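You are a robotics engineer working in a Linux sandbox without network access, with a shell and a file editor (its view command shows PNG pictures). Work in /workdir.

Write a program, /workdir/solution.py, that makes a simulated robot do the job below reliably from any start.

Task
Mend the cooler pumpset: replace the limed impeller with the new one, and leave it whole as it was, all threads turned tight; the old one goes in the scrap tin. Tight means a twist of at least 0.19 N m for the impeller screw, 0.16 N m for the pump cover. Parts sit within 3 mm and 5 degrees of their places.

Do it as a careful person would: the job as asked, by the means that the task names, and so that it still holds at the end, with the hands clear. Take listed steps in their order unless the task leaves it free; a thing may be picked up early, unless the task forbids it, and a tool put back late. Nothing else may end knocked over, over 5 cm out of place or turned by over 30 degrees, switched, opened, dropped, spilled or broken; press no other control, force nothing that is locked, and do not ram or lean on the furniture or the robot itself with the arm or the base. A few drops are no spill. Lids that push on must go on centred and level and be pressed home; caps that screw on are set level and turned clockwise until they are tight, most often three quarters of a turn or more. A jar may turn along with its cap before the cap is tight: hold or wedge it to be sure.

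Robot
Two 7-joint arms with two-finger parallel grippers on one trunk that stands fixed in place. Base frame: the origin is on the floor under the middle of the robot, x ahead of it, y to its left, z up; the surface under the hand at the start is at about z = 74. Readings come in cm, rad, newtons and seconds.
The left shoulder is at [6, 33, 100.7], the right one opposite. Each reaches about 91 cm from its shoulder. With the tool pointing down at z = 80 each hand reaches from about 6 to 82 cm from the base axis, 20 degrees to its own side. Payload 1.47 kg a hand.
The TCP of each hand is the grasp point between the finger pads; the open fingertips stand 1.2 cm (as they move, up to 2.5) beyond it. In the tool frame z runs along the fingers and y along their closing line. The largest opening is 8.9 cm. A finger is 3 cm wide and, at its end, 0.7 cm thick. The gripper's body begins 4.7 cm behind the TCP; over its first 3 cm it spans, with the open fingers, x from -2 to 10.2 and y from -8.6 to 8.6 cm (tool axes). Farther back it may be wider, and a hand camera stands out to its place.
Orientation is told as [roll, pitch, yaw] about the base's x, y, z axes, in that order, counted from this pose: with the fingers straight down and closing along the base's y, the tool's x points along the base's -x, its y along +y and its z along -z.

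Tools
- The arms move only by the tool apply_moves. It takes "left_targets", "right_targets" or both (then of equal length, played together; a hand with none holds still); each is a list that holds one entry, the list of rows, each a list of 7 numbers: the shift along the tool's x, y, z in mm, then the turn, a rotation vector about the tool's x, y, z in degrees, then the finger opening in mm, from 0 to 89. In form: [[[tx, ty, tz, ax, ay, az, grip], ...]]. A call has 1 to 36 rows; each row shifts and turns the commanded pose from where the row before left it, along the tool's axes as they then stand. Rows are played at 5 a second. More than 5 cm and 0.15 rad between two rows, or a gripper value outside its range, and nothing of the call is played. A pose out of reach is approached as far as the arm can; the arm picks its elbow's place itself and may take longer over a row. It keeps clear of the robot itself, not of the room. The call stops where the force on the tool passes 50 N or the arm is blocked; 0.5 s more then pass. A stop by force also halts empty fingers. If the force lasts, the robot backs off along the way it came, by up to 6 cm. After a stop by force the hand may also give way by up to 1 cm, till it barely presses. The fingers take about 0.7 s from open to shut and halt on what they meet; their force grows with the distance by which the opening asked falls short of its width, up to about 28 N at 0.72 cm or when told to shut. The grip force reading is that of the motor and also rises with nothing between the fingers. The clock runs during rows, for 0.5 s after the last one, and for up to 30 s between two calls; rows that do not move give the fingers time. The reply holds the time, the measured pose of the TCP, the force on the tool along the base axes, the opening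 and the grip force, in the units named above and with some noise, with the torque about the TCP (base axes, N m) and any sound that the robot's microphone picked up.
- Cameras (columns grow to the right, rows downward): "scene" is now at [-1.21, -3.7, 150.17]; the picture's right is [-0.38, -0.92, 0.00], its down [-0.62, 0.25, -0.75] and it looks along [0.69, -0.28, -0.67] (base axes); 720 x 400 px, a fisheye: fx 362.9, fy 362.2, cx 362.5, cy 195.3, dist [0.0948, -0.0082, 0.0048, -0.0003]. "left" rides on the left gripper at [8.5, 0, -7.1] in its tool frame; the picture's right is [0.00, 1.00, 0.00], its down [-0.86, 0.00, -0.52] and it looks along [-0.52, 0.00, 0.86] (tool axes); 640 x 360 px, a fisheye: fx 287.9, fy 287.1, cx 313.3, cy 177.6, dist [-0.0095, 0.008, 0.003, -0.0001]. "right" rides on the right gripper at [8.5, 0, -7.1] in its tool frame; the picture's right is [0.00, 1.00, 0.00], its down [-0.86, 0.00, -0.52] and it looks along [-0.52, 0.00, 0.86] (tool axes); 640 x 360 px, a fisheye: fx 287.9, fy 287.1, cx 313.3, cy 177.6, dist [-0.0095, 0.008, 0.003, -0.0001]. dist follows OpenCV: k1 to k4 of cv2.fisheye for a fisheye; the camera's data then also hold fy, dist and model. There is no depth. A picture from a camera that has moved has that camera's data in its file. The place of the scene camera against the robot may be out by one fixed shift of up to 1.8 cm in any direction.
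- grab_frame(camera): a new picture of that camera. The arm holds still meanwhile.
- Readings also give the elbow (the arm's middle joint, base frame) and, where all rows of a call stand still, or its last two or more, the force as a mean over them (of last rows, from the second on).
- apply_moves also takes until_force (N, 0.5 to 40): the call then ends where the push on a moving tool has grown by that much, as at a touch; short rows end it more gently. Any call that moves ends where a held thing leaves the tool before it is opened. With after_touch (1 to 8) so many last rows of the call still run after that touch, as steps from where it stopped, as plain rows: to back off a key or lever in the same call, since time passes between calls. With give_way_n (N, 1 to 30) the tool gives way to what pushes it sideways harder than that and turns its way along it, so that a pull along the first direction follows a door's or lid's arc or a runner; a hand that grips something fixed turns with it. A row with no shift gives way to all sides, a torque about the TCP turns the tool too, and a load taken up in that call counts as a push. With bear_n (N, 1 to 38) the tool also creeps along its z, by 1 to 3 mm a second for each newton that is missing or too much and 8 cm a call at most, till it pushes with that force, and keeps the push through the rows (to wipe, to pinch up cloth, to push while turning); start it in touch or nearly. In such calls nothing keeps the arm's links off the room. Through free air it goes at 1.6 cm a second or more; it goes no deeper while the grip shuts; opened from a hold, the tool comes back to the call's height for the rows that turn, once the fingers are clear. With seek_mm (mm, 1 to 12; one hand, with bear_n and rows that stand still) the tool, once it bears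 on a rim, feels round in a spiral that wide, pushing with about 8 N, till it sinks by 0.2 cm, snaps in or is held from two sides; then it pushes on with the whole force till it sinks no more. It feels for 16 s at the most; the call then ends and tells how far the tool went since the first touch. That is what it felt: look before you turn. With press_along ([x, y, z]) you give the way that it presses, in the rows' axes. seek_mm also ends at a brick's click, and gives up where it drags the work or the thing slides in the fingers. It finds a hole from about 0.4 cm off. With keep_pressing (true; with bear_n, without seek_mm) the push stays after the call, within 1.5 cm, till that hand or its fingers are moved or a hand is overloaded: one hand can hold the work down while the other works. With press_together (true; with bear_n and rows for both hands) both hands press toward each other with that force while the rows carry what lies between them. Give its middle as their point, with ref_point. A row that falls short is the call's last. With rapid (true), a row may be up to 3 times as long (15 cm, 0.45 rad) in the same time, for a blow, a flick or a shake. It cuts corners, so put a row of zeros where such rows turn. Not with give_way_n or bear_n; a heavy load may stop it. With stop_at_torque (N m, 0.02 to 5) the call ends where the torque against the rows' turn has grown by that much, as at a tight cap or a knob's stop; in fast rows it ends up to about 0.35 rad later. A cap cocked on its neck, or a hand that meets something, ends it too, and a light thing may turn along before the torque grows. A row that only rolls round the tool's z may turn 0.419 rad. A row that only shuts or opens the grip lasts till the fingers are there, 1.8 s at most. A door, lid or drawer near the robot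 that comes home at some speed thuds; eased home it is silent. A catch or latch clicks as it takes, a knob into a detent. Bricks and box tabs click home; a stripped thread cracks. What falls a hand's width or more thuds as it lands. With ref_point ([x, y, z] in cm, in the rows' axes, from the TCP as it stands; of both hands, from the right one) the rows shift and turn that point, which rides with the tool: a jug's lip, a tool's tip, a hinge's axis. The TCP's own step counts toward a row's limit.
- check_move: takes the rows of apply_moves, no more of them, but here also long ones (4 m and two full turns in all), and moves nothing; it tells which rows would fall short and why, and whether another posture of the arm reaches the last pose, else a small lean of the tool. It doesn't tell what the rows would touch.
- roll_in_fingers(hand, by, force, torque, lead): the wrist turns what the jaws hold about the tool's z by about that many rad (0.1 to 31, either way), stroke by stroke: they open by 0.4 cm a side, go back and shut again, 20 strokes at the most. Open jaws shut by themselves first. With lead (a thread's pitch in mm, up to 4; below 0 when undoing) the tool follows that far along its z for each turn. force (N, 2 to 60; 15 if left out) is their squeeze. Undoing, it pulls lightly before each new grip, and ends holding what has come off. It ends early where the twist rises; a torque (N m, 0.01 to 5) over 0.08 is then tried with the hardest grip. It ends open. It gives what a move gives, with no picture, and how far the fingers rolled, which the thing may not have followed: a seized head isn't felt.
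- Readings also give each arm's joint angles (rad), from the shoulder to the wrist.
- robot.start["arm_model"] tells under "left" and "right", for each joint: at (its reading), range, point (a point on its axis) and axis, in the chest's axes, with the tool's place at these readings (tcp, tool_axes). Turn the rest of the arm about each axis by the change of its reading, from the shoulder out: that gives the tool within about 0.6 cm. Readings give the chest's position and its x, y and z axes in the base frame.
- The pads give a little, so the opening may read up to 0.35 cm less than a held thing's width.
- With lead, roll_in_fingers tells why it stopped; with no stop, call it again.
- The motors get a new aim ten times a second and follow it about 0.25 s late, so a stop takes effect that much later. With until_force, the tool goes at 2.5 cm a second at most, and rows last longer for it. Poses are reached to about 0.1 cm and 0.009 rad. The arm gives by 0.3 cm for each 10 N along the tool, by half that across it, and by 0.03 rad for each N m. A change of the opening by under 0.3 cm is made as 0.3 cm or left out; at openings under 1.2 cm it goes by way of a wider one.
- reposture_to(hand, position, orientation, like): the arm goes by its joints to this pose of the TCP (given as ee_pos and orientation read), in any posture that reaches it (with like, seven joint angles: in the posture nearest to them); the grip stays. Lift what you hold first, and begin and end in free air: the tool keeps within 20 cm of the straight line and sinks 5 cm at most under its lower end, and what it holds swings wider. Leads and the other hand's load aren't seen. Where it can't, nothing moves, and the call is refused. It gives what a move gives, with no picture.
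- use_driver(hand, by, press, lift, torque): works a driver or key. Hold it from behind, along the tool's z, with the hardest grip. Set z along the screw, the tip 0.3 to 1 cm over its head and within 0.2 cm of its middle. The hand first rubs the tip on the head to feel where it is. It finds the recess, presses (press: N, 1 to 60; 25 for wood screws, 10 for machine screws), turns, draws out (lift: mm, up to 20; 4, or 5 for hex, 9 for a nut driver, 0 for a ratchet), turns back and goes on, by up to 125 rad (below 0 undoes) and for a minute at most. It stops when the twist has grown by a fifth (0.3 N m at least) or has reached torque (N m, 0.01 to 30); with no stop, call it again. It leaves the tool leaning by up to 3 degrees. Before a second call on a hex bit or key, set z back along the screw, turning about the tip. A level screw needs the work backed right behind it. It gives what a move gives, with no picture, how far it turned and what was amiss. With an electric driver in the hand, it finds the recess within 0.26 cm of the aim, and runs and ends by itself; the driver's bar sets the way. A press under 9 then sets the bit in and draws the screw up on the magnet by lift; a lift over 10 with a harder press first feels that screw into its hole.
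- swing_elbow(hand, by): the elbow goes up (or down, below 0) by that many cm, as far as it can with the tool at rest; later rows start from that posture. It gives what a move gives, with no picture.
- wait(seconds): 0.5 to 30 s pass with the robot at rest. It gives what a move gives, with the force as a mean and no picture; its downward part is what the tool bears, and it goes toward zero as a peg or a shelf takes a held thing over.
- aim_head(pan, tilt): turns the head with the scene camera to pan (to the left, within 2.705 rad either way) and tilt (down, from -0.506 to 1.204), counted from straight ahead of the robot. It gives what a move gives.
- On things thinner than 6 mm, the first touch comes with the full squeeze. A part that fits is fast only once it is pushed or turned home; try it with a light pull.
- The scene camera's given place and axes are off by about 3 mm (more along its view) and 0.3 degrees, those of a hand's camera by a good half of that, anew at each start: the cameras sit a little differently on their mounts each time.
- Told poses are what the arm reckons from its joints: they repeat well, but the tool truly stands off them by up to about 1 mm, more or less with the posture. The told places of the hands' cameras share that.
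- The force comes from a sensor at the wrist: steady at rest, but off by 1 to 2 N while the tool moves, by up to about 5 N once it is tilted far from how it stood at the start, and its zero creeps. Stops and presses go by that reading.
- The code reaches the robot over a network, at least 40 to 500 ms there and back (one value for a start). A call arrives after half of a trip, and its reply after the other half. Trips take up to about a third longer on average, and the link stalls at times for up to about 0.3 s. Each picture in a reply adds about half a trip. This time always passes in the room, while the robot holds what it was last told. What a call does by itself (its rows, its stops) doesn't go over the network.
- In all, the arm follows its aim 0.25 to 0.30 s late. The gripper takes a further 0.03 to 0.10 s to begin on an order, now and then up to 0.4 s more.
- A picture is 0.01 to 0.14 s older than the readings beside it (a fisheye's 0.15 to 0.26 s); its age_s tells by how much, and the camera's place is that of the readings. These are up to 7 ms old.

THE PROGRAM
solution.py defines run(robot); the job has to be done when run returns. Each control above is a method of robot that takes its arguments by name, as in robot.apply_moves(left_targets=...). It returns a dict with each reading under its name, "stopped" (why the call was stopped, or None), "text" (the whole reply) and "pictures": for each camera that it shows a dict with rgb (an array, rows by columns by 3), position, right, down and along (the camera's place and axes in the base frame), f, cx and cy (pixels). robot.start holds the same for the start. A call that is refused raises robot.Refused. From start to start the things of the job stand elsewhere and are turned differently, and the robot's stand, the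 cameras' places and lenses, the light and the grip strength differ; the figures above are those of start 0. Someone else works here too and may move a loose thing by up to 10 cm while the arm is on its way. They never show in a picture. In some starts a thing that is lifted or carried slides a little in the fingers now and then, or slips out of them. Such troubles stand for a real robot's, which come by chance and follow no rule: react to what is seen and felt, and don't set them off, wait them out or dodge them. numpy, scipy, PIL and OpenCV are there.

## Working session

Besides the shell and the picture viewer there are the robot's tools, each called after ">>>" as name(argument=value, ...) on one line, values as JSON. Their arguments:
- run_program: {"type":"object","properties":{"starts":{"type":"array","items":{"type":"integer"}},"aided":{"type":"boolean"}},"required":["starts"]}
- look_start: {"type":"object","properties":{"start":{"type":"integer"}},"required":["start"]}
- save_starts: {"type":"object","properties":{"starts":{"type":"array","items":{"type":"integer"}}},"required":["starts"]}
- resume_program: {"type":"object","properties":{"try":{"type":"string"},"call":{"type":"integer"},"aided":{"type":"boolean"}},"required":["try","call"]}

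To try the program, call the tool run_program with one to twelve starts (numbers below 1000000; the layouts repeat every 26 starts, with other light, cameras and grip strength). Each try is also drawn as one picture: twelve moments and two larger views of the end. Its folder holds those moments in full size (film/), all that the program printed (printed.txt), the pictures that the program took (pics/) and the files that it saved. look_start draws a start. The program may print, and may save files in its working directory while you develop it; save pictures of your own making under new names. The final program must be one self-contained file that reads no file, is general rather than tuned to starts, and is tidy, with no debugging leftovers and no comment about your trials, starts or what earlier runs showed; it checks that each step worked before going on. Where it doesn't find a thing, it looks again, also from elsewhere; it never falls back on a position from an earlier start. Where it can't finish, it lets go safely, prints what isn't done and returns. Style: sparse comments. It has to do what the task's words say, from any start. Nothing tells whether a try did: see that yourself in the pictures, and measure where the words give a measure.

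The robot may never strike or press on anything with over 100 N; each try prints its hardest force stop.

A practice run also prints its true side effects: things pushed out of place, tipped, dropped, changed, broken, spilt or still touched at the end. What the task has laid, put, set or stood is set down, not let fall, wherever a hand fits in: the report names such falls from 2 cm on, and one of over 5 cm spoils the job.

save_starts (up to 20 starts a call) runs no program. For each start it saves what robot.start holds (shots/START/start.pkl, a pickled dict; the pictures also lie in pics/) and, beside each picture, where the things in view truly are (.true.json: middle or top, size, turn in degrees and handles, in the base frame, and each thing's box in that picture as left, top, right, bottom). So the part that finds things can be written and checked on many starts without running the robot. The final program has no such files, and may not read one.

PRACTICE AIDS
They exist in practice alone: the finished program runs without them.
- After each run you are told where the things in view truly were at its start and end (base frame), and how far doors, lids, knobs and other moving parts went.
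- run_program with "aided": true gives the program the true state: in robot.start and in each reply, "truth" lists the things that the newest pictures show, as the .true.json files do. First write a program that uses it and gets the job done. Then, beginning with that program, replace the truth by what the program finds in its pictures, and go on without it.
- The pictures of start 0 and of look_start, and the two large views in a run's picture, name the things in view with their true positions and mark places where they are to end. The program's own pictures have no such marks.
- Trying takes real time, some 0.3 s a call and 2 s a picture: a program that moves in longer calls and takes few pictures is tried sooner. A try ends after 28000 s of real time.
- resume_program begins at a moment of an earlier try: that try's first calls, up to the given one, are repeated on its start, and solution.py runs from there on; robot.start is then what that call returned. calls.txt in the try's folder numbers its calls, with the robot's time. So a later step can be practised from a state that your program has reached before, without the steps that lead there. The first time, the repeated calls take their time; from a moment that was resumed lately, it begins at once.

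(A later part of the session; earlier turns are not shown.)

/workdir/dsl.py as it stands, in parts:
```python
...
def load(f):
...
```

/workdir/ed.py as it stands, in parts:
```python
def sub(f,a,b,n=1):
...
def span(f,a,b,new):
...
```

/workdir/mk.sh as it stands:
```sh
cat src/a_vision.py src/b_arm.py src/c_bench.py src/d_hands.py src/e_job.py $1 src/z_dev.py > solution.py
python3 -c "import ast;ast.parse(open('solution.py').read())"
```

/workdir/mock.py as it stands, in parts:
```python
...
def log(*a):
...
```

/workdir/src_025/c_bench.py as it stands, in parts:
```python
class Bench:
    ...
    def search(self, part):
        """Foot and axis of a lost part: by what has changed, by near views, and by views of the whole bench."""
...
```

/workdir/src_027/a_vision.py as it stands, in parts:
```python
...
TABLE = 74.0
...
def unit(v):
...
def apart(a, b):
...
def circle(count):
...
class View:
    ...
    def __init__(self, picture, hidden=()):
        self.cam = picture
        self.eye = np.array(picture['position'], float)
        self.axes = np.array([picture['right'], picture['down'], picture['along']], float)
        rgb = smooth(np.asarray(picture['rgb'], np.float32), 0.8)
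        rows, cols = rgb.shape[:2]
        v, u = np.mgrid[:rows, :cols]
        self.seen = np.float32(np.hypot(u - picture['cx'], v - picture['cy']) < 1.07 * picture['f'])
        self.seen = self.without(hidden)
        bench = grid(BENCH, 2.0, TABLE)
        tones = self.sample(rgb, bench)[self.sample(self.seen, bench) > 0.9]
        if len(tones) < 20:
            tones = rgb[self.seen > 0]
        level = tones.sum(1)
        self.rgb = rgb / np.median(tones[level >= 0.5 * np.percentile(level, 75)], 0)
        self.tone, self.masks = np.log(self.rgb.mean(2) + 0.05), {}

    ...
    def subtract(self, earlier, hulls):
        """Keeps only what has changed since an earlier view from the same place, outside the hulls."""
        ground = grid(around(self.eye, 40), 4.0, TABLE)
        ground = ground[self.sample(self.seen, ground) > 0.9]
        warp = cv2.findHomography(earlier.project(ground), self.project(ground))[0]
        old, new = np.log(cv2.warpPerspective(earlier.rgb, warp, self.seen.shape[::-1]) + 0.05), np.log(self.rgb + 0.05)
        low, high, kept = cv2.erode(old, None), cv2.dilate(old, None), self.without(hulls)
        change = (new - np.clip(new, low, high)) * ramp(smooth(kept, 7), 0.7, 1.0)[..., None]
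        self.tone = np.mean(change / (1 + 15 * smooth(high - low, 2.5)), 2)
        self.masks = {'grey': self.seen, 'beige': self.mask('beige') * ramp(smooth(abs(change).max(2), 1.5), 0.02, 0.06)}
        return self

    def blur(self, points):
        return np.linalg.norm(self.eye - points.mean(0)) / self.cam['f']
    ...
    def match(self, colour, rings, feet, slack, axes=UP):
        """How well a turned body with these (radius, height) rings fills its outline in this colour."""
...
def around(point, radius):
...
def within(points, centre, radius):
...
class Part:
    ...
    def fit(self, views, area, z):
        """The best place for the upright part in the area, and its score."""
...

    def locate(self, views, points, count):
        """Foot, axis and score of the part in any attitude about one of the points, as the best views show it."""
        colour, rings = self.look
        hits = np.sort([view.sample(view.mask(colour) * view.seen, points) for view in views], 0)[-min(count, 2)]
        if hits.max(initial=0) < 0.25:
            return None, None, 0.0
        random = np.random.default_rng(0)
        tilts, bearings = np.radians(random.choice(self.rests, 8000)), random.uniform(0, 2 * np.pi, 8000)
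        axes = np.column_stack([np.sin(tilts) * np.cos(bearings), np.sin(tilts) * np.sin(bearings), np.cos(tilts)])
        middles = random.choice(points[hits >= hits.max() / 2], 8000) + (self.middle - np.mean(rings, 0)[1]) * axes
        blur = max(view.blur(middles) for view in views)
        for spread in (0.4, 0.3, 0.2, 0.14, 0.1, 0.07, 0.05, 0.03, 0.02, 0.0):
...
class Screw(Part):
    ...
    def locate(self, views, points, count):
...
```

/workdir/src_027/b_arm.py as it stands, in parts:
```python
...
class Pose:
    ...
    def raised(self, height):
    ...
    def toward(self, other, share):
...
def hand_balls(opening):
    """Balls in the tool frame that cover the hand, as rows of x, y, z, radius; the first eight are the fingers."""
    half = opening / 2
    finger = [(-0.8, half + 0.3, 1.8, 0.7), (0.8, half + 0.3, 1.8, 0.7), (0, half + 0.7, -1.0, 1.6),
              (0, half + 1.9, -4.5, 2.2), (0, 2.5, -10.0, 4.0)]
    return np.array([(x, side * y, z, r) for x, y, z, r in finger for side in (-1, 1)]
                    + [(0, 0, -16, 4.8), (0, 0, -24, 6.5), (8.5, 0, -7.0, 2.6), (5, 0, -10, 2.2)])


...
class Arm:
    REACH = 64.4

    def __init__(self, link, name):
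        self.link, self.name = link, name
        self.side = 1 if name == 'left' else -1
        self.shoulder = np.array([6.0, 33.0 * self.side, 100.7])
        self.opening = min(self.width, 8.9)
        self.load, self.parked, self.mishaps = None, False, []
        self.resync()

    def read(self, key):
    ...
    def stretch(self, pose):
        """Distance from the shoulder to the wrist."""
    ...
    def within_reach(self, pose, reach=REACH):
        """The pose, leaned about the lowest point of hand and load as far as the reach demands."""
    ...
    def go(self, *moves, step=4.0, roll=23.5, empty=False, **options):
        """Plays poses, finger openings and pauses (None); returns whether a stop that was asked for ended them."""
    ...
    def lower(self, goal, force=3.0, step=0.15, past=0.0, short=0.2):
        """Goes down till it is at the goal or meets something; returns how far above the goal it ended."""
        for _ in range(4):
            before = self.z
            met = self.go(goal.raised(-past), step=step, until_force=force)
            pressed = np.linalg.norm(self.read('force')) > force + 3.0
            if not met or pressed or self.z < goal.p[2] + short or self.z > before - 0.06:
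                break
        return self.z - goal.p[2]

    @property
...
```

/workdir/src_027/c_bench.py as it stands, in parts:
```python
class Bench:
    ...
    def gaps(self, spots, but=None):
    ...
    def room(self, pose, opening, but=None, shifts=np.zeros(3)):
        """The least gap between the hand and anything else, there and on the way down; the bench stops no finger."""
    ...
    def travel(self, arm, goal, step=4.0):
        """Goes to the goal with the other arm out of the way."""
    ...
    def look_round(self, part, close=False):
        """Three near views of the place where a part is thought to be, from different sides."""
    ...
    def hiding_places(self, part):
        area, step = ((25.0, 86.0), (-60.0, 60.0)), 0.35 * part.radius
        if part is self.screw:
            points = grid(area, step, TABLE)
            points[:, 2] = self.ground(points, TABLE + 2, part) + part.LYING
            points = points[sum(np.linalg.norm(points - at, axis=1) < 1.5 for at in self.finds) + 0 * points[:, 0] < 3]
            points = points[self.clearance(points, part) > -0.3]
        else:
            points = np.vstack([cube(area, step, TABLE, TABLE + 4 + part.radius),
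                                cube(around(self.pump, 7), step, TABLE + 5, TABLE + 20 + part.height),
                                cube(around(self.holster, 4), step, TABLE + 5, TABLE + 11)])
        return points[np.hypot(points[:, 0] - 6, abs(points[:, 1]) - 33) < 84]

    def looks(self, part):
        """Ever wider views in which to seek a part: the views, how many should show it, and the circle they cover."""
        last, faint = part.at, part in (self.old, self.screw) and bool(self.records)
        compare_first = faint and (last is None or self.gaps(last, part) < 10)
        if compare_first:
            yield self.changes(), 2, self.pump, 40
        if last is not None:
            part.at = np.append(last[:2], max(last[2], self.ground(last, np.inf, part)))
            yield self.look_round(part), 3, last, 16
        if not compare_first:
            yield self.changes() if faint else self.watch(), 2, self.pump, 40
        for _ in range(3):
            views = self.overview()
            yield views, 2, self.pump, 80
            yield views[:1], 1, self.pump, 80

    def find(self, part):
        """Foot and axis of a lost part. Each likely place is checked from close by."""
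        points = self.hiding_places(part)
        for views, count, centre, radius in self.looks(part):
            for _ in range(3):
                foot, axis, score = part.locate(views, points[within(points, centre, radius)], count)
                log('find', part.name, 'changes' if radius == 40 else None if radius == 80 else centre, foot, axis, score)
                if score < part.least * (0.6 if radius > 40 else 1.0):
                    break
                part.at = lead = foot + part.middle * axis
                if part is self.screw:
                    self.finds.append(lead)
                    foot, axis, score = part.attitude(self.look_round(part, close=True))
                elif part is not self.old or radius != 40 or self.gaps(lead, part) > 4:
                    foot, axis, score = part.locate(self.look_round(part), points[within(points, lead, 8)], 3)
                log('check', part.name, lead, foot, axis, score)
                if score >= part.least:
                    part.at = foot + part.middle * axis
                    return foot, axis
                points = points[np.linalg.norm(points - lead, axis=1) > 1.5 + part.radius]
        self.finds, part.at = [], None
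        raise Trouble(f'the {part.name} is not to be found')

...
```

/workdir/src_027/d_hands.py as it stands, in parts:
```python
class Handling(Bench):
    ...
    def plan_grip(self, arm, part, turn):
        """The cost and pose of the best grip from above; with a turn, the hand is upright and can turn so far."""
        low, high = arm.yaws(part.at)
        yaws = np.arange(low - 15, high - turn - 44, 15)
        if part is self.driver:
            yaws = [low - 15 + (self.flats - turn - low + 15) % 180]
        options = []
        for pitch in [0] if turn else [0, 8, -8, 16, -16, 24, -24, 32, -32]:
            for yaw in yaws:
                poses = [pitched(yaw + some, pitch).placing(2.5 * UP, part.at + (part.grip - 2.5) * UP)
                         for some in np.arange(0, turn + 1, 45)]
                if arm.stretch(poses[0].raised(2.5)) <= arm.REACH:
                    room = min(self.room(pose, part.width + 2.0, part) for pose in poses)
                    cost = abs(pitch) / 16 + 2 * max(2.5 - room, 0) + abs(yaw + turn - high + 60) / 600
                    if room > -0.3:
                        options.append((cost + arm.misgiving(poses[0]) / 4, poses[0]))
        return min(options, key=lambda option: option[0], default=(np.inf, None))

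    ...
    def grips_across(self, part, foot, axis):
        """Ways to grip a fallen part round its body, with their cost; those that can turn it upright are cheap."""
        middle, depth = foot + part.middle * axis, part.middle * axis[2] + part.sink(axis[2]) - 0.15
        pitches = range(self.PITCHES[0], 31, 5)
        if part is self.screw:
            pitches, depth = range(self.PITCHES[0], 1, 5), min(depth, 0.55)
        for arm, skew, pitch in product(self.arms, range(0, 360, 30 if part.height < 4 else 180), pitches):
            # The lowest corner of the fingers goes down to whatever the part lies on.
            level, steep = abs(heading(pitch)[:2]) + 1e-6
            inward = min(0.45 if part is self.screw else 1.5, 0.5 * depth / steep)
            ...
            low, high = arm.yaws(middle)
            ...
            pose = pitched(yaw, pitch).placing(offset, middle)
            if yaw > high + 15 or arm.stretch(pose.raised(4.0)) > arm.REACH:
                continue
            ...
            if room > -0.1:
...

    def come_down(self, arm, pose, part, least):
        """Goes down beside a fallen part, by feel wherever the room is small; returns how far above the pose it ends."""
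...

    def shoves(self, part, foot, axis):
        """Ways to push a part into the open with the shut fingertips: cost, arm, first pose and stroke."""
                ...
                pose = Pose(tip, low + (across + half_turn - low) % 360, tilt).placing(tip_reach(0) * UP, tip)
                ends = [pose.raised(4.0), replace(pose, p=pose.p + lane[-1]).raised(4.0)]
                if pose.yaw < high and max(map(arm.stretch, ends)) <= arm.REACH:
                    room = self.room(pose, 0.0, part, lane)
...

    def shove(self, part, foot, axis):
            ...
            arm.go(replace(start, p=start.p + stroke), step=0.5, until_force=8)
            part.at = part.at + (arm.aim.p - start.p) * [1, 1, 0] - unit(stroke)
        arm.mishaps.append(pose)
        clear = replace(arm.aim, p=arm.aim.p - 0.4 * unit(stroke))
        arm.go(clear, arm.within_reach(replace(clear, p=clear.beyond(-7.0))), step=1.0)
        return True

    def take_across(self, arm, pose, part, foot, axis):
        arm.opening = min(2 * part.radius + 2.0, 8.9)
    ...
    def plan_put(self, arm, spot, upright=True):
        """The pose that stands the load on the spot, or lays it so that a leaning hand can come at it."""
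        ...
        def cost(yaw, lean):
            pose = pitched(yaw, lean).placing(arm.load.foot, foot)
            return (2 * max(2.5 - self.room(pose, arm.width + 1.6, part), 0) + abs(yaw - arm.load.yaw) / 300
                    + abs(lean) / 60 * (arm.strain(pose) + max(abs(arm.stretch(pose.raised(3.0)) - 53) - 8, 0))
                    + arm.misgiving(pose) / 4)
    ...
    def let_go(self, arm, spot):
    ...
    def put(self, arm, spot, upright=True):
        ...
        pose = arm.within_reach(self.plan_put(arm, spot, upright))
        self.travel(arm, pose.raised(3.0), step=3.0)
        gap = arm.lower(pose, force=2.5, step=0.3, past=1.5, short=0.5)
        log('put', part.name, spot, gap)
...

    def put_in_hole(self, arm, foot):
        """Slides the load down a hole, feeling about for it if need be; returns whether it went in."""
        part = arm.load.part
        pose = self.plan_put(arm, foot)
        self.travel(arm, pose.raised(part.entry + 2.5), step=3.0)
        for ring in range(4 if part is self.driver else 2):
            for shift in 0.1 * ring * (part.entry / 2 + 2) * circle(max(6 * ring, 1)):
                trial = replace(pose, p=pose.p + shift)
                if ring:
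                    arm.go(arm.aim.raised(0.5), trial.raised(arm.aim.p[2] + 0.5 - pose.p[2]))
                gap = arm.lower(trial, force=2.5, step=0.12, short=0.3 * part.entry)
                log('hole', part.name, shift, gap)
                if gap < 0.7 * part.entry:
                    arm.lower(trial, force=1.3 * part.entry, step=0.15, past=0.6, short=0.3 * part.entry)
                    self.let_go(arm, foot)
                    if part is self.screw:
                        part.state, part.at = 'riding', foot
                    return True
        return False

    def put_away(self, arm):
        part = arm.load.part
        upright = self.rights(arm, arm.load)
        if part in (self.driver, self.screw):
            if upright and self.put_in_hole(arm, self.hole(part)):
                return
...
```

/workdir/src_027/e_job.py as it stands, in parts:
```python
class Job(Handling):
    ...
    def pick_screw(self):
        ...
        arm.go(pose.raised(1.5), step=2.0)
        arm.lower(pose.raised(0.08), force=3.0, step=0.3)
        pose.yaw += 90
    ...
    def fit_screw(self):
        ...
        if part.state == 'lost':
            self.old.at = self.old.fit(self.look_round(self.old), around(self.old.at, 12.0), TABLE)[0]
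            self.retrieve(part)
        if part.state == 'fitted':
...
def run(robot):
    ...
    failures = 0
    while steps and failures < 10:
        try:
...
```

```bash
cd /workdir && cat > e1.py <<'E'
from ed import *
sub('b_arm.py', "+ [(0, 0, -16, 4.8), (0, 0, -24, 6.5),", "+ [(0, 0, -10.5, 4.4), (0, 0, -16, 4.8), (0, 0, -24, 6.5),\n                      ")
sub('b_arm.py', "    REACH = 64.4\n", "    REACH, SAFE_REACH = 64.4, 63.0  # the second leaves the arm room to give way at a touch\n")
sub('b_arm.py', """            if not met or pressed or self.z < goal.p[2] + short or self.z > before - 0.06:
                break
""", """            if not met or pressed or self.z < goal.p[2] + short or self.z > before - 0.06:
                break
            step = min(step, 0.2)
""")
sub('d_hands.py', "                if arm.stretch(poses[0].raised(2.5)) <= arm.REACH:", "                if arm.stretch(poses[0]) <= arm.SAFE_REACH:")
sub('d_hands.py', "if yaw > high + 15 or arm.stretch(pose.raised(4.0)) > arm.REACH:", "if yaw > high + 15 or arm.stretch(pose.raised(2.0)) > arm.SAFE_REACH:")
sub('d_hands.py', """                ends = [pose.raised(4.0), replace(pose, p=pose.p + lane[-1]).raised(4.0)]
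                if pose.yaw < high and max(map(arm.stretch, ends)) <= arm.REACH:""", """                ends = [pose.raised(2.0), replace(pose, p=pose.p + lane[-1]).raised(2.0)]
                if pose.yaw < high and max(map(arm.stretch, ends)) <= arm.SAFE_REACH:""")
span('d_hands.py', "    def come_down(", "    def shoves(", '''    def come_over(self, arm, pose, part, least, step=4.0):
        """Goes to above the pose, and no lower than where the hand still has plenty of room."""
        heights, opening = least + np.arange(0, 22, 2), max(arm.opening, arm.width * bool(arm.load))
        height = next((one for one in heights if self.room(pose.raised(one), opening, part) > 2.5), heights[-1])
        self.travel(arm, pose.raised(height), step)

    def come_down(self, arm, pose, part, least):
        """Goes down beside a fallen part by feel; returns how far above the pose it ends."""
        self.come_over(arm, pose, part, least)
        return arm.lower(pose, force=3.0, step=0.3, short=0.4 * part.radius)

''')
span('d_hands.py', "        arm.mishaps.append(pose)\n        clear = ", "    def take_across(", '''        arm.mishaps.append(pose)
        arm.go(arm.within_reach(arm.aim.raised(7.0)), step=1.0)
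        return True

''')
sub('d_hands.py', """            part.at = part.at + (arm.aim.p - start.p) * [1, 1, 0] - unit(stroke)
""", """            part.at = part.at + (arm.aim.p - start.p) * [1, 1, 0] - unit(stroke)
            arm.go(arm.aim.toward(start, min(0.4 / (apart(arm.aim.p, start.p) + 1e-9), 1)))
""")
sub('d_hands.py', """            return (2 * max(2.5 - self.room(pose, arm.width + 1.6, part), 0) + abs(yaw - arm.load.yaw) / 300
""", """            room = self.room(pose, arm.width + 1.6, part)
            return (2 * max(2.5 - room, 0) + 20 * max(-room, 0) * (lean == pitch) + abs(yaw - arm.load.yaw) / 300
""")
sub('d_hands.py', """        self.travel(arm, pose.raised(3.0), step=3.0)
        gap = arm.lower(pose, force=2.5, step=0.3""", """        self.come_over(arm, pose, part, 3.0, step=3.0)
        gap = arm.lower(pose, force=2.5, step=0.3""")
span('d_hands.py', "    def put_in_hole(", "    def put_away(", '''    def put_in_hole(self, arm, foot):
        """Slides the load down a hole, feeling about for it if need be; returns whether it went in."""
        part = arm.load.part
        pose, force = self.plan_put(arm, foot), max(1.3 * part.entry, 2.5)
        self.travel(arm, pose.raised(part.entry + 2.0), step=3.0)
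        rings = [0.35 * ring * circle(max(6 * ring, 1)) for ring in range(4 if part is self.driver else 2)]
        for shift in np.vstack(rings):
            trial, over = replace(pose, p=pose.p + shift), max(arm.z - pose.p[2], part.entry) + 0.5
            if shift.any():
                arm.go(arm.aim.raised(pose.p[2] + over - arm.aim.p[2]), trial.raised(over))
            gap = arm.lower(trial, force=force, step=0.15, short=0.3 * part.entry)
            if gap > 0.3 * part.entry and part is self.driver and abs(arm.load.slant) < 1 and not shift.any():
                arm.go(None, None, None, bear_n=5, seek_mm=5)
                gap = arm.z - pose.p[2]
                trial = arm.aim.raised(-gap)
            log('hole', part.name, shift, gap)
            if gap < part.entry - 0.65:
                if arm.lower(trial, force=1.5 * force, step=0.15, past=0.5, short=0.3 * part.entry) < 0.65 * part.entry:
                    self.let_go(arm, foot)
                    if part is self.screw:
                        part.state, part.at = 'riding', foot
                    return True
        return False

''')
sub('c_bench.py', "area, step = ((25.0, 86.0), (-60.0, 60.0)), 0.35", "area, step = ((25.0, 86.0), (-72.0, 72.0)), 0.35")
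sub('a_vision.py', "self.tone, self.masks = np.log(self.rgb.mean(2) + 0.05), {}", "self.tone, self.masks, self.compared = np.log(self.rgb.mean(2) + 0.05), {}, False")
sub('a_vision.py', """        return self

    def blur""", """        self.compared = True
        return self

    def blur""")
sub('c_bench.py', """            for _ in range(3):
                foot, axis, score = part.locate(views, points[within(points, centre, radius)], count)
""", """            compared = views[0].compared
            for _ in range(3):
                likely = points[within(points, centre, radius)]
                if part is self.screw and not compared:
                    likely = likely[self.gaps(likely, part) > 1.5]
                foot, axis, score = part.locate(views, likely, count)
""")
sub('c_bench.py', "elif part is not self.old or radius != 40 or self.gaps(lead, part) > 4:", "elif part is not self.old or not compared or self.gaps(lead, part) > 4:")
sub('a_vision.py', """    def locate(self, views, points, count):
        scores, ring = [], points""", """    def locate(self, views, points, count):
        if not len(points):
            return None, None, 0.0
        scores, ring = [], points""")
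sub('e_job.py', """            self.old.at = self.old.fit(self.look_round(self.old), around(self.old.at, 12.0), TABLE)[0]
""", """            seen = self.old.fit(self.look_round(self.old), around(self.old.at, 12.0), TABLE)[0]
            self.old.at = seen if apart(seen, self.old.at) > 0.5 else self.old.at
""")
sub('e_job.py', "arm.lower(pose.raised(0.08), force=3.0, step=0.3)", "arm.lower(pose.raised(0.15), force=3.0, step=0.3)")
sub('e_job.py', "failures < 10", "failures < 12")
E
python3 e1.py && sh mk.sh && cat mock.py | head -80 && time python3 mock.py 2>&1 | tail -32
```

```text
import pickle,json,sys,io,contextlib
src=''.join(open('src/'+f).read() for f in ['a_vision.py','b_arm.py','c_bench.py','d_hands.py','e_job.py'])
exec(src)
VERB=len(sys.argv)>1
def log(*a):
    if VERB: print('  >>',*a)
np.set_printoptions(precision=2,suppress=True)
class Refused(Exception): pass
class Mock:
    Refused=Refused
    def __init__(s,d):
        s.d=d; s.t=0; s.p={};s.R={};s.yaw={};s.w={}; s.worst=0; s.j7=0; s.n=0; s.pics=0
        for h in('left','right'):
            s.p[h]=np.array(d[h+'_ee_pos']); s.R[h]=Rotation.from_euler('xyz',d[h+'_orientation']).as_matrix()*[-1,1,-1]; s.yaw[h]=0; s.w[h]=8.88
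        s.start=s.rep(); s.start['pictures']=d['pictures']; s.want=0
    def j(s,h):
        sd=1 if h=='left' else -1
        az=np.degrees(np.arctan2(s.p[h][1]-33*sd,s.p[h][0]-6))
        return np.radians(sd*(s.yaw[h]-az))-np.pi
    def rep(s):
        r={'stopped':None,'text':'','clock':s.t}
        for h in('left','right'):
            r[h+'_ee_pos']=list(s.p[h]); r[h+'_orientation']=list(Rotation.from_matrix(s.R[h]*[-1,1,-1]).as_euler('xyz')); r[h+'_grip_width']=s.w[h]
            r[h+'_joint angles']=[0,(np.hypot(s.p[h][0]-6,abs(s.p[h][1])-33)-47)/20,0,0,0,0,s.j(h)]; r[h+'_torque']=[0,0,0.4]; r[h+'_force']=[0,0,0]
        return r
    def apply_moves(s,**kw):
        s.n+=1
        for h in('left','right'):
            if h+'_targets' not in kw: continue
            rows=kw[h+'_targets'][0]; assert 1<=len(rows)<=36
            for r in rows:
                a=np.radians(r[3:6]); lim=0.419 if np.hypot(*a[:2])<1e-6 and np.linalg.norm(r[:3])<3 else 0.15
                assert np.linalg.norm(r[:3])<=50 and np.linalg.norm(a)<=lim and 0<=r[6]<=89,r
                s.p[h]=s.p[h]+s.R[h]@np.array(r[:3])/10; s.R[h]=s.R[h]@Rotation.from_rotvec(a).as_matrix()
                y=np.degrees(np.arctan2(-s.R[h][0,1],s.R[h][1,1])); s.yaw[h]=y+360*round((s.yaw[h]-y)/360)
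                s.w[h]=r[6]/10 if r[6]>0 else 0.31
                arm=getattr(JOB,h); z=s.R[h][:,2]; b=arm.shoulder-(s.p[h]-24.7*z)
                s.worst=max(s.worst,np.linalg.norm(b-7.6*unit(b-z*(b@z)))); s.j7=max(s.j7,abs(s.j(h)))
            if VERB: print(h[0],len(rows),s.p[h],round(s.yaw[h]),'tilt %.1f'%np.degrees(np.arccos(-s.R[h][2,2].clip(-1,1))),round(s.w[h],2),{k:v for k,v in kw.items() if 'targets' not in k})
        s.t+=0.2*len(rows)+0.8
        r=s.rep()
        return r
    def reposture_to(s,hand,position,orientation,like):
        s.p[hand]=np.array(position); s.R[hand]=Rotation.from_euler('xyz',orientation).as_matrix()*[-1,1,-1]; y=np.degrees(orientation[2]); sd=1 if hand=='left' else -1; w=np.degrees(np.arctan2(position[1]-33*sd,position[0]-6))+sd*np.degrees(like[6]+np.pi); s.yaw[hand]=y+360*round((w-y)/360); s.t+=3; return s.rep()
    def aim_head(s,**k): return s.rep()
    def grab_frame(s,camera): s.pics+=1; return {'pictures':s.d['pictures']}
    def use_driver(s,**k): s.t+=25; return dict(s.rep(),turned=k['by'],stopped='the twist has grown' if k['by']>0 else None)
Arm.holds=lambda s,w:True
Arm.check_load=lambda s:None
View.__init__=lambda *a:None
View.mask=lambda *a:None
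View.sample=lambda s,m,p:-np.real(np.exp(1j*np.linspace(0,2*np.pi,72,endpoint=False))**4)[None]
def fit(self,views,area,z):
    if self.at is not None: return self.at.copy(),0.9
    return np.array([*TR[self.name][:2],z]),0.9
Part.fit=fit
Job.is_free=lambda s,p: p is not s.strainer
_ft=Job.feel_top
def ft(s,p):
    try: _ft(s,p)
    except Trouble: p.state='fitted'
    return 0.0
Job.feel_top=ft
Job.pinch=lambda s,a,p:(a.go(p,0.0),0.0)[1]
_st=Job.stroke
def st(s,p,a,**o):
    t,_=_st(s,p,a,**o); return t,(a==140 or p is s.screw)
Job.stroke=st
_fs=Job.free_spot
def fs(s,*a,**k):
    p=_fs(s,*a,**k); s.spots.append((int(p[0]),int(p[1]))); return p
Job.free_spot=fs
ji=Job.__init__
def init(self,r):
    global JOB; JOB=self; ji(self,r); self.spots=[]
Job.__init__=init
for s in ([int(sys.argv[1])] if VERB else range(26)):
    d=pickle.load(open(f'shots/{s}/start.pkl','rb'))
    T={}
    for c in ['scene','left','right']:
0 [ 43 -19] [(56, -22), (50, -8), (44, 2)] t 569 calls 178 pics 18 stretch 64.30 j7 2.62 
1 [ 47 -23] [(58, -28), (50, -10), (50, 2)] t 573 calls 181 pics 18 stretch 64.21 j7 2.62 
2 [ 51 -17] [(50, -6), (58, -28), (50, 8)] t 577 calls 181 pics 18 stretch 64.39 j7 2.88 
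3 [ 52 -19] [(50, -8), (58, -30), (48, 6)] t 566 calls 178 pics 18 stretch 64.30 j7 2.88 
4 [51  1] [(56, 22), (48, 12), (52, -10)] t 572 calls 179 pics 18 stretch 64.30 j7 2.62 
5 [ 45 -19] [(56, -22), (50, -8), (48, 4)] t 566 calls 178 pics 18 stretch 64.30 j7 2.62 
6 [ 60 -24] [(50, -10), (58, -36), (52, 4)] t 575 calls 181 pics 18 stretch 64.21 j7 2.88 
7 [ 59 -23] [(50, -10), (58, -34), (52, 4)] t 573 calls 181 pics 18 stretch 64.21 j7 2.88 
8 [ 76 -12] [(56, -22), (50, -8), (50, 4), (44, 14)] t 588 calls 185 pics 19 stretch 64.40 j7 2.62 
9 [ 53 -20] [(50, -8), (58, -30), (50, 6)] t 576 calls 181 pics 18 stretch 64.39 j7 2.62 
10 [53 -7] [(50, 8), (54, 20), (42, -2)] t 570 calls 179 pics 18 stretch 64.30 j7 2.62 
11 [ 49 -18] [(58, -28), (50, -8), (52, 4)] t 573 calls 181 pics 18 stretch 64.21 j7 2.62 
12 [ 70 -17] [(56, -22), (50, -8), (50, 4)] t 567 calls 178 pics 18 stretch 64.30 j7 2.62 
13 [ 77 -19] [(58, -28), (50, -10), (52, 4), (40, 4)] t 597 calls 189 pics 19 stretch 64.37 j7 2.62 
14 [ 56 -22] [(50, -8), (58, -34), (46, 4)] t 567 calls 178 pics 18 stretch 64.30 j7 2.62 
15 [ 56 -28] [(50, -10), (58, -40), (44, 2)] t 577 calls 181 pics 18 stretch 64.21 j7 2.62 
16 [47 -6] [(50, 8), (56, 46), (36, -8)] t 575 calls 179 pics 18 stretch 64.30 j7 2.62 
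17 [ 57 -18] [(58, -30), (52, -8), (56, 4)] t 578 calls 181 pics 18 stretch 64.40 j7 2.88 
18 [ 51 -24] [(50, -8), (58, -34), (50, 6)] t 576 calls 181 pics 18 stretch 64.39 j7 2.62 
19 [ 54 -11] [(58, -28), (58, -42), (50, 0), (50, 12)] t 595 calls 188 pics 19 stretch 64.40 j7 2.62 
20 [50 -6] [(58, -18), (58, -32), (50, 6)] t 575 calls 181 pics 18 stretch 64.39 j7 2.62 
21 [ 70 -23] [(58, -28), (50, -10), (52, 4)] t 574 calls 181 pics 18 stretch 64.21 j7 2.62 
22 [ 72 -18] [(56, -22), (50, -8), (50, 4)] t 567 calls 178 pics 18 stretch 64.30 j7 2.62 
23 [ 71 -21] [(58, -28), (50, -10), (52, 4), (40, 4)] t 596 calls 188 pics 19 stretch 64.36 j7 2.62 
24 [ 38 -13] [(58, -18), (50, -8), (50, 4)] t 574 calls 181 pics 18 stretch 64.39 j7 2.62 
25 [50 -6] [(58, -28), (58, -42), (52, 4)] t 572 calls 181 pics 18 stretch 64.21 j7 2.62 
real	1m19.703s
user	1m19.305s
sys	0m0.147s
```

```bash
cd /workdir && sed "s#open('src/'+f)#open('src_027/'+f)#" mock.py > /tmp/mock_old.py && python3 /tmp/mock_old.py 2>&1 | awk '{print}' | grep -E "^(8|12|13|19|21|22|23) "; for s in 8 13 19 23; do python3 mock.py $s | grep "plan new"; done
```

```text
8 [ 76 -12] [(56, -22), (50, -8), (50, 4), (44, 14)] t 592 calls 185 pics 19 stretch 64.36 j7 2.62 
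12 [ 70 -17] [(56, -22), (50, -8), (50, 4)] t 573 calls 178 pics 18 stretch 64.30 j7 2.62 
13 [ 77 -19] [(58, -28), (50, -10), (52, 4), (40, 4)] t 603 calls 188 pics 19 stretch 64.39 j7 2.62 
19 [ 54 -11] [(58, -28), (58, -42), (50, 0), (50, 12)] t 602 calls 188 pics 19 stretch 64.40 j7 2.62 
21 [ 70 -23] [(58, -28), (50, -10), (52, 4)] t 580 calls 181 pics 18 stretch 64.21 j7 2.62 
22 [ 72 -18] [(56, -22), (50, -8), (50, 4)] t 573 calls 178 pics 18 stretch 64.30 j7 2.62 
23 [ 71 -21] [(58, -28), (50, -10), (52, 4), (40, 4)] t 602 calls 188 pics 19 stretch 64.36 j7 2.62 
  >> plan new impeller 0.625 Pose(p=array([ 76.6 , -12.28,  78.13]), yaw=np.float64(-148.57546453853308), tilt=array([ 4.17, -6.83,  0.  ]))
  >> plan new impeller 1.1842378929335004e-17 Pose(p=array([44.  , 14.  , 78.15]), yaw=np.float64(-128.9559078377589), tilt=array([ 0., -0.,  0.]))
  >> plan new impeller 0.5750000000000001 Pose(p=array([ 77.11, -19.29,  78.13]), yaw=np.float64(-123.89110452381442), tilt=array([ 6.64, -4.46,  0.  ]))
  >> plan new impeller 4.7369515717340015e-17 Pose(p=array([40.  ,  4.  , 78.15]), yaw=np.float64(-132.58049078334363), tilt=array([ 0., -0.,  0.]))
  >> plan new impeller 0.85568061853586 Pose(p=array([ 53.98, -10.83,  78.13]), yaw=np.float64(-50.565001883495654), tilt=array([-6.18, -5.08, -0.  ]))
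  >> plan new impeller 2.3684757858670008e-17 Pose(p=array([50.  , 12.  , 78.15]), yaw=np.float64(-134.3562542858246), tilt=array([ 0., -0.,  0.]))
  >> plan new impeller 1.1444482041145654 Pose(p=array([ 71.3 , -21.3 ,  78.15]), yaw=np.float64(-244.8419268128174), tilt=array([-0., -0.,  0.]))
  >> plan new impeller 4.7369515717340015e-17 Pose(p=array([40.  ,  4.  , 78.15]), yaw=np.float64(-132.58049078334363), tilt=array([ 0., -0.,  0.]))
```

```bash
cd /workdir && sh mk.sh && rm -rf src_029 && cp -r src src_029 && grep -c "truth" solution.py
```

```text
1
```

>>> run_program(starts=[390,391,392,393,394,395,396,397,398,399,400,401], aided=true)

```text
start 390: the program ran to its end; ended at 705 s after 250 calls; force stops 0; side effects: none; picture: runs/029_start390/film.png
truly, at the start (base frame, cm): new impeller middle [43.8, -19.0, 75.4], turned -116.0 degrees; pump cover middle [65.0, -5.0, 90.6], turned -90.0 degrees; pump strainer middle [65.0, -5.0, 91.3], turned -90.0 degrees; kpump scrap top [58.8, 13.2, 74.4], turned -75.0 degrees; scrap tin middle [58.8, 13.2, 75.6], turned -75.0 degrees
truly, at the end (base frame, cm): pump cover middle [65.0, -5.0, 90.6], turned 101.0 degrees; pump strainer middle [65.0, -5.0, 91.3], turned -72.0 degrees; limed impeller middle [59.1, 11.1, 75.8], turned -115.0 degrees; kpump scrap top [58.8, 13.2, 74.4], turned -75.0 degrees; stubby screwdriver middle [68.7, -31.9, 79.5], turned 178.0 degrees
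Trouble: the fingers missed the screw.

start 391: the program ran to its end; ended at 664 s after 246 calls; force stops 0; side effects: none; picture: runs/029_start391/film.png
truly, at the start (base frame, cm): new impeller middle [47.8, -23.1, 75.4], turned 95.0 degrees; pump cover middle [65.0, -10.0, 90.6], turned -90.0 degrees; pump strainer middle [65.0, -10.0, 91.3], turned -90.0 degrees; kpump scrap top [60.7, 18.5, 74.4], turned -53.0 degrees
truly, at the end (base frame, cm): pump strainer middle [65.0, -10.0, 91.3], turned -22.0 degrees; limed impeller middle [61.2, 17.5, 75.8], turned -101.0 degrees; kpump scrap top [60.7, 18.5, 74.4], turned -53.0 degrees; stubby screwdriver middle [68.7, -37.0, 79.5], turned 179.0 degrees

start 392: the program ran to its end; ended at 753 s after 258 calls; force stops 0; side effects: none; picture: runs/029_start392/film.png
truly, at the start (base frame, cm): new impeller middle [51.7, -17.9, 75.4], turned 44.0 degrees; pump cover middle [65.0, 0.0, 90.6], turned -90.0 degrees; pump strainer middle [65.0, 0.0, 91.3], turned -90.0 degrees; kpump scrap top [69.0, 30.1, 74.4], turned -95.0 degrees
truly, at the end (base frame, cm): pump strainer middle [65.0, 0.0, 91.3], turned -89.0 degrees; limed impeller middle [68.7, 31.3, 75.8], turned -105.0 degrees; kpump scrap top [69.0, 30.1, 74.4], turned -95.0 degrees; stubby screwdriver middle [68.7, -26.9, 79.5], turned 179.0 degrees; scrap tin middle [69.0, 30.1, 75.6], turned -95.0 degrees
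Trouble: the fingers missed the cover.

start 393: the program ran to its end; ended at 952 s after 310 calls; force stops 0; side effects: none; picture: runs/029_start393/film.png
truly, at the start (base frame, cm): new impeller middle [52.9, -19.2, 75.4], turned -167.0 degrees; pump cover middle [65.0, -5.0, 90.6], turned -90.0 degrees; pump strainer middle [65.0, -5.0, 91.3], turned -90.0 degrees; kpump scrap top [58.0, 20.9, 74.4], turned -107.0 degrees
truly, at the end (base frame, cm): pump strainer middle [65.0, -5.0, 91.3], turned -72.0 degrees; limed impeller middle [58.7, 21.4, 75.8], turned -99.0 degrees; kpump scrap top [58.0, 20.9, 74.4], turned -107.0 degrees; stubby screwdriver middle [69.3, -32.1, 79.5], turned -4.0 degrees; scrap tin middle [58.0, 20.9, 75.6], turned -107.0 degrees
Trouble: the screw was still too tight for the fingers.
Trouble: the strainer does not go into its place.

start 394: the program ran to its end; ended at 704 s after 241 calls; force stops 0; side effects: none; picture: runs/029_start394/film.png
truly, at the start (base frame, cm): new impeller middle [51.9, 1.9, 75.4], turned 11.0 degrees; pump cover middle [65.0, 5.0, 90.6], turned -90.0 degrees; pump strainer middle [65.0, 5.0, 91.3], turned -90.0 degrees; kpump scrap top [67.1, 35.4, 74.4], turned -121.0 degrees
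truly, at the end (base frame, cm): pump strainer middle [65.0, 5.0, 91.3], turned -75.0 degrees; limed impeller middle [67.3, 36.9, 75.8], turned -152.0 degrees; kpump scrap top [67.1, 35.4, 74.4], turned -121.0 degrees; scrap tin middle [67.1, 35.4, 75.6], turned -121.0 degrees; stubby screwdriver middle [68.9, -21.7, 79.5], turned 97.0 degrees

start 395: the program ran to its end; ended at 896 s after 256 calls; force stops 0; side effects: none; picture: runs/029_start395/film.png
truly, at the start (base frame, cm): new impeller middle [45.4, -19.8, 75.4], turned -34.0 degrees; pump cover middle [65.0, -5.0, 90.6], turned -90.0 degrees; pump strainer middle [65.0, -5.0, 91.3], turned -90.0 degrees; kpump scrap top [62.9, 14.4, 74.4], turned -127.0 degrees; scrap tin middle [62.9, 14.4, 75.6], turned -127.0 degrees
truly, at the end (base frame, cm): pump strainer middle [65.0, -5.0, 91.3], turned -76.0 degrees; limed impeller middle [63.5, 15.7, 75.8], turned -103.0 degrees; kpump scrap top [62.9, 14.4, 74.4], turned -127.0 degrees; stubby screwdriver middle [69.0, -31.6, 79.5], turned 92.0 degrees

start 396: the program ran to its end; ended at 774 s after 246 calls; force stops 0; side effects: none; picture: runs/029_start396/film.png
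truly, at the start (base frame, cm): new impeller middle [60.6, -24.5, 75.4], turned 86.0 degrees; pump cover middle [65.0, -10.0, 90.6], turned -90.0 degrees; pump strainer middle [65.0, -10.0, 91.3], turned -90.0 degrees; kpump scrap top [57.6, 23.6, 74.4], turned -113.0 degrees
truly, at the end (base frame, cm): pump strainer middle [65.0, -10.0, 91.3], turned -75.0 degrees; limed impeller middle [57.8, 25.7, 75.8], turned -102.0 degrees; kpump scrap top [57.6, 23.6, 74.4], turned -113.0 degrees; stubby screwdriver middle [69.4, -37.0, 79.5], turned 0.0 degrees; scrap tin middle [57.6, 23.6, 75.6], turned -113.0 degrees

start 397: the program ran to its end; ended at 735 s after 249 calls; force stops 0; side effects: none; picture: runs/029_start397/film.png
truly, at the start (base frame, cm): new impeller middle [59.7, -23.2, 75.4], turned -57.0 degrees; pump cover middle [65.0, -10.0, 90.6], turned -90.0 degrees; pump strainer middle [65.0, -10.0, 91.3], turned -90.0 degrees; kpump scrap top [65.3, 20.6, 74.4], turned -98.0 degrees
truly, at the end (base frame, cm): pump strainer middle [65.0, -10.0, 91.3], turned -75.0 degrees; limed impeller middle [66.2, 22.0, 75.8], turned -131.0 degrees; kpump scrap top [65.3, 20.6, 74.4], turned -98.0 degrees; stubby screwdriver middle [69.3, -37.0, 79.5], turned 1.0 degrees; scrap tin middle [65.3, 20.6, 75.6], turned -98.0 degrees

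start 398: the program ran to its end; ended at 785 s after 296 calls; force stops 0; side effects: none; picture: runs/029_start398/film.png
truly, at the start (base frame, cm): new impeller middle [76.9, -12.1, 75.4], turned 62.0 degrees; pump cover middle [65.0, -5.0, 90.6], turned -90.0 degrees; pump strainer middle [65.0, -5.0, 91.3], turned -90.0 degrees; kpump scrap top [73.0, 18.1, 74.4], turned -83.0 degrees
truly, at the end (base frame, cm): pump strainer middle [65.0, -5.0, 91.3], turned -75.0 degrees; limed impeller middle [72.6, 16.3, 75.8], turned -125.0 degrees; kpump scrap top [73.0, 18.1, 74.4], turned -83.0 degrees; stubby screwdriver middle [69.4, -31.9, 79.5], turned 0.0 degrees
Trouble: the screwdriver is not where it was.
Trouble: the fingers missed the screwdriver.

start 399: the program ran to its end; ended at 710 s after 242 calls; force stops 0; side effects: none; picture: runs/029_start399/film.png
truly, at the start (base frame, cm): new impeller middle [53.0, -20.1, 75.4], turned -168.0 degrees; pump cover middle [65.0, 0.0, 90.6], turned -90.0 degrees; pump strainer middle [65.0, 0.0, 91.3], turned -90.0 degrees; kpump scrap top [74.1, 22.4, 74.4], turned -123.0 degrees
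truly, at the end (base frame, cm): pump strainer middle [65.0, 0.0, 91.3], turned -77.0 degrees; limed impeller middle [75.0, 23.7, 75.8], turned -138.0 degrees; kpump scrap top [74.1, 22.4, 74.4], turned -123.0 degrees; stubby screwdriver middle [68.7, -26.9, 79.5], turned 177.0 degrees

start 400: the program ran to its end; ended at 768 s after 272 calls; force stops 0; side effects: none; picture: runs/029_start400/film.png
truly, at the start (base frame, cm): new impeller middle [53.4, -7.5, 75.4], turned -167.0 degrees; pump strainer middle [65.0, 5.0, 91.3], turned -90.0 degrees; kpump scrap top [59.4, 36.2, 74.4], turned -113.0 degrees; scrap tin middle [59.4, 36.2, 75.6], turned -113.0 degrees
truly, at the end (base frame, cm): pump cover middle [65.0, 5.0, 90.6], turned 90.0 degrees; pump strainer middle [65.0, 5.0, 91.3], turned 29.0 degrees; limed impeller middle [60.2, 38.0, 75.8], turned 178.0 degrees; kpump scrap top [59.4, 36.2, 74.4], turned -113.0 degrees; scrap tin middle [59.4, 36.2, 75.6], turned -113.0 degrees; stubby screwdriver middle [68.6, -22.0, 79.5], turned 172.0 degrees
Trouble: the scrap tin is not where it was.

start 401: the program ran to its end; ended at 1010 s after 346 calls; force stops 0; side effects: none; picture: runs/029_start401/film.png
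truly, at the start (base frame, cm): new impeller middle [49.2, -18.9, 75.4], turned 52.0 degrees; pump cover middle [65.0, -10.0, 90.6], turned -90.0 degrees; pump strainer middle [65.0, -10.0, 91.3], turned -90.0 degrees; kpump scrap top [63.5, 23.9, 74.4], turned -51.0 degrees
truly, at the end (base frame, cm): pump strainer middle [65.0, -10.0, 91.3], turned 22.0 degrees; limed impeller middle [63.2, 25.3, 75.8], turned -96.0 degrees; kpump scrap top [63.5, 23.9, 74.4], turned -51.0 degrees; stubby screwdriver middle [68.6, -36.9, 79.5], turned 176.0 degrees; scrap tin middle [63.5, 23.9, 75.6], turned -51.0 degrees
Trouble: the strainer slipped out of the fingers.
Trouble: the fingers missed the screwdriver.
Trouble: the strainer does not go into its place.
```

```bash
cd /workdir; cat > fin.py <<'E'
import sys,re,glob
for f in sorted(glob.glob(f'runs/{sys.argv[1]}_start*/log.txt')):
    L=open(f).read().split('\n'); out=[]; step=''
    last={}
    for l in L:
        m=re.match(r'\s+T (.*?) (\[.*?\]) tilt (\S+)',l)
        if m: last[m.group(1)]=m.group(2)+'/'+m.group(3)
        if '>> STEP' in l: step=l.split()[-1]
        if 'use_driver' in l and 'torque\'' in l: out.append('DRV '+re.sub(r'.* J( \S+){7}','',l)[:170])
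        if '>> cover' in l or '>> top' in l and step.startswith('fit'): out.append(l.strip()[3:])
        if step=='fit_cover' and 'stop_at_torque' in l and 'stopped' in l: out.append('Tz '+re.search(r'Tz (\S+)',l).group(1))
    print(f.split('/')[1],' | '.join(out))
    if last: print('     ',{k.split()[-1][:4]+k[:1]:v for k,v in last.items() if k not in('leaflet','scrap tin','kpump scrap')})
E
python3 fin.py 029
```

```text
029_start390 top new impeller -0.03 | top screw 0.03 | DRV  the twist has grown turned: 0.314 stopped: the twist has grown | Tz -0.28 | cover 714.73 | top cover 0.01 | top strainer 0.02
      {'impen': '[65.0, -4.9, 90.3]/0', 'covep': '[65.0, -5.0, 90.6]/0', 'strap': '[65.0, -5.0, 91.3]/0', 'scres': '[68.7, -31.9, 79.5]/83', 'cano': '[101.0, -47.0, 83.3]/0', 'screi': '[65.0, -5.0, 91.4]/0', 'impel': '[59.1, 11.1, 75.8]/0'}
029_start391 top new impeller -0.03 | top screw 0.02 | DRV  the twist has grown turned: 0.332 stopped: the twist has grown | Tz -0.22 | cover 715.53 | top cover 0.01 | top strainer -0.0
      {'impen': '[65.0, -10.0, 90.3]/0', 'covep': '[65.0, -10.0, 90.6]/0', 'strap': '[65.0, -10.0, 91.3]/0', 'scres': '[68.7, -37.0, 79.5]/83', 'cano': '[101.0, -52.0, 83.3]/0', 'screi': '[65.0, -10.0, 91.4]/0', 'impel': '[61.2, 17.5, 75.8]/0'}
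029_start392 top new impeller -0.0 | top screw 0.03 | DRV  the twist has grown turned: 0.314 stopped: the twist has grown | Tz -0.18 | cover 714.91 | top cover 0.02 | top strainer 0.02
      {'impen': '[65.0, 0.0, 90.3]/0', 'covep': '[65.0, 0.0, 90.6]/0', 'strap': '[65.0, 0.0, 91.3]/0', 'scres': '[68.7, -26.9, 79.5]/83', 'cano': '[101.0, -42.0, 83.3]/0', 'screi': '[65.0, 0.0, 91.4]/0', 'impel': '[68.7, 31.3, 75.8]/0'}
029_start393 top new impeller -0.0 | top screw 0.02 | DRV  the twist has grown turned: 0.611 stopped: the twist has grown | Tz -0.27 | cover 714.69 | top cover -0.0 | top strainer 0.0
      {'impen': '[65.0, -4.9, 90.3]/0', 'covep': '[65.0, -5.0, 90.6]/0', 'strap': '[65.0, -5.0, 91.3]/0', 'scres': '[69.3, -32.1, 79.5]/83', 'cano': '[101.0, -47.0, 83.3]/0', 'screi': '[65.0, -5.0, 91.4]/0', 'impel': '[58.7, 21.4, 75.8]/0'}
029_start394 top new impeller -0.02 | top screw -0.02 | DRV  the twist has grown turned: 0.873 stopped: the twist has grown | Tz -0.09 | cover 714.67 | top cover 0.0 | top strainer 0.03
      {'impen': '[65.0, 5.0, 90.3]/0', 'covep': '[65.0, 5.0, 90.6]/0', 'strap': '[65.0, 5.0, 91.3]/0', 'scres': '[68.9, -21.7, 79.5]/83', 'cano': '[101.0, -37.0, 83.3]/0', 'screi': '[65.0, 5.0, 91.4]/0', 'impel': '[67.3, 36.9, 75.8]/0'}
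029_start395 top new impeller 0.0 | top screw 0.01 | DRV  the twist has grown turned: 0.332 stopped: the twist has grown | Tz -0.19 | cover 714.31 | top cover 0.02 | top strainer 0.01
      {'impen': '[65.0, -5.0, 90.3]/0', 'covep': '[65.0, -5.0, 90.6]/0', 'strap': '[65.0, -5.0, 91.3]/0', 'scres': '[69.0, -31.6, 79.5]/83', 'cano': '[101.0, -47.0, 83.3]/0', 'screi': '[65.0, -5.0, 91.4]/0', 'impel': '[63.5, 15.7, 75.8]/0'}
029_start396 top new impeller 0.02 | top screw 0.03 | DRV  the twist has grown turned: 0.593 stopped: the twist has grown | Tz -0.27 | cover 714.05 | top cover 0.04 | top strainer 0.03
      {'impen': '[65.0, -9.9, 90.3]/0', 'covep': '[65.0, -10.0, 90.6]/0', 'strap': '[65.0, -10.0, 91.3]/0', 'scres': '[69.4, -37.0, 79.5]/83', 'cano': '[101.0, -52.0, 83.3]/0', 'screi': '[65.0, -10.0, 91.4]/0', 'impel': '[57.8, 25.7, 75.8]/0'}
029_start397 top new impeller -0.01 | top screw 0.04 | DRV  the bit has found no recess turned: 0.0 stopped: the bit has found no recess | DRV  the twist has grown turned: 0.332 stopped: the twist has grown | Tz -0.27 | cover 715.88 | top cover 0.01 | top strainer 0.01
      {'impen': '[65.0, -10.0, 90.3]/0', 'covep': '[65.0, -10.0, 90.6]/0', 'strap': '[65.0, -10.0, 91.3]/0', 'scres': '[69.3, -37.0, 79.5]/83', 'cano': '[101.0, -52.0, 83.3]/0', 'screi': '[65.0, -10.0, 91.4]/0', 'impel': '[66.2, 22.0, 75.8]/0'}
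029_start398 top new impeller -0.03 | top screw -0.02 | DRV  the twist has grown turned: 0.873 stopped: the twist has grown | Tz -0.24 | cover 715.43 | top cover 0.0 | top strainer 0.02
      {'impen': '[65.1, -5.0, 90.3]/0', 'covep': '[65.0, -5.0, 90.6]/0', 'strap': '[65.0, -5.0, 91.3]/0', 'scres': '[69.4, -31.9, 79.5]/83', 'cano': '[101.0, -47.0, 83.3]/0', 'screi': '[65.0, -5.0, 91.4]/0', 'impel': '[72.6, 16.3, 75.8]/0'}
029_start399 top new impeller 0.01 | top screw 0.02 | DRV  the twist has grown turned: 0.332 stopped: the twist has grown | Tz -0.28 | cover 715.56 | top cover -0.0 | top strainer 0.02
      {'impen': '[65.0, 0.1, 90.3]/0', 'covep': '[65.0, 0.0, 90.6]/0', 'strap': '[65.0, 0.0, 91.3]/0', 'scres': '[68.7, -26.9, 79.5]/83', 'cano': '[101.0, -42.0, 83.3]/0', 'screi': '[65.0, 0.0, 91.4]/0', 'impel': '[75.0, 23.7, 75.8]/0'}
029_start400 top new impeller 0.0 | top screw 0.03 | DRV  the bit has left its recess turned: 3.054 stopped: the bit has left its recess | DRV  the twist has grown turned: 0.349 stopped: the twist has grown | Tz 0.05 | cover 721.67 | top cover 0.0 | top strainer 0.02
      {'impen': '[65.0, 5.0, 90.3]/0', 'strap': '[65.0, 5.0, 91.3]/0', 'covep': '[65.0, 5.0, 90.6]/0', 'scres': '[68.6, -22.0, 79.5]/83', 'cano': '[101.0, -37.0, 83.3]/0', 'screi': '[65.0, 5.0, 91.4]/0', 'impel': '[60.2, 38.0, 75.8]/0'}
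029_start401 top new impeller 0.0 | top screw 0.02 | DRV  the work gives way under the push turned: 6.039 stopped: the work gives way under the push | DRV  the twist has grown turned: 0.576 stopped: the twist has grown | Tz -0.24 | cover 716.42 | top cover 0.02 | top strainer 0.02
      {'impen': '[65.0, -10.0, 90.3]/0', 'covep': '[65.0, -10.0, 90.6]/0', 'strap': '[65.0, -10.0, 91.3]/0', 'scres': '[68.6, -36.9, 79.5]/83', 'cano': '[101.0, -52.0, 83.3]/0', 'screi': '[65.0, -10.0, 91.4]/0', 'impel': '[63.2, 25.3, 75.8]/0'}
```

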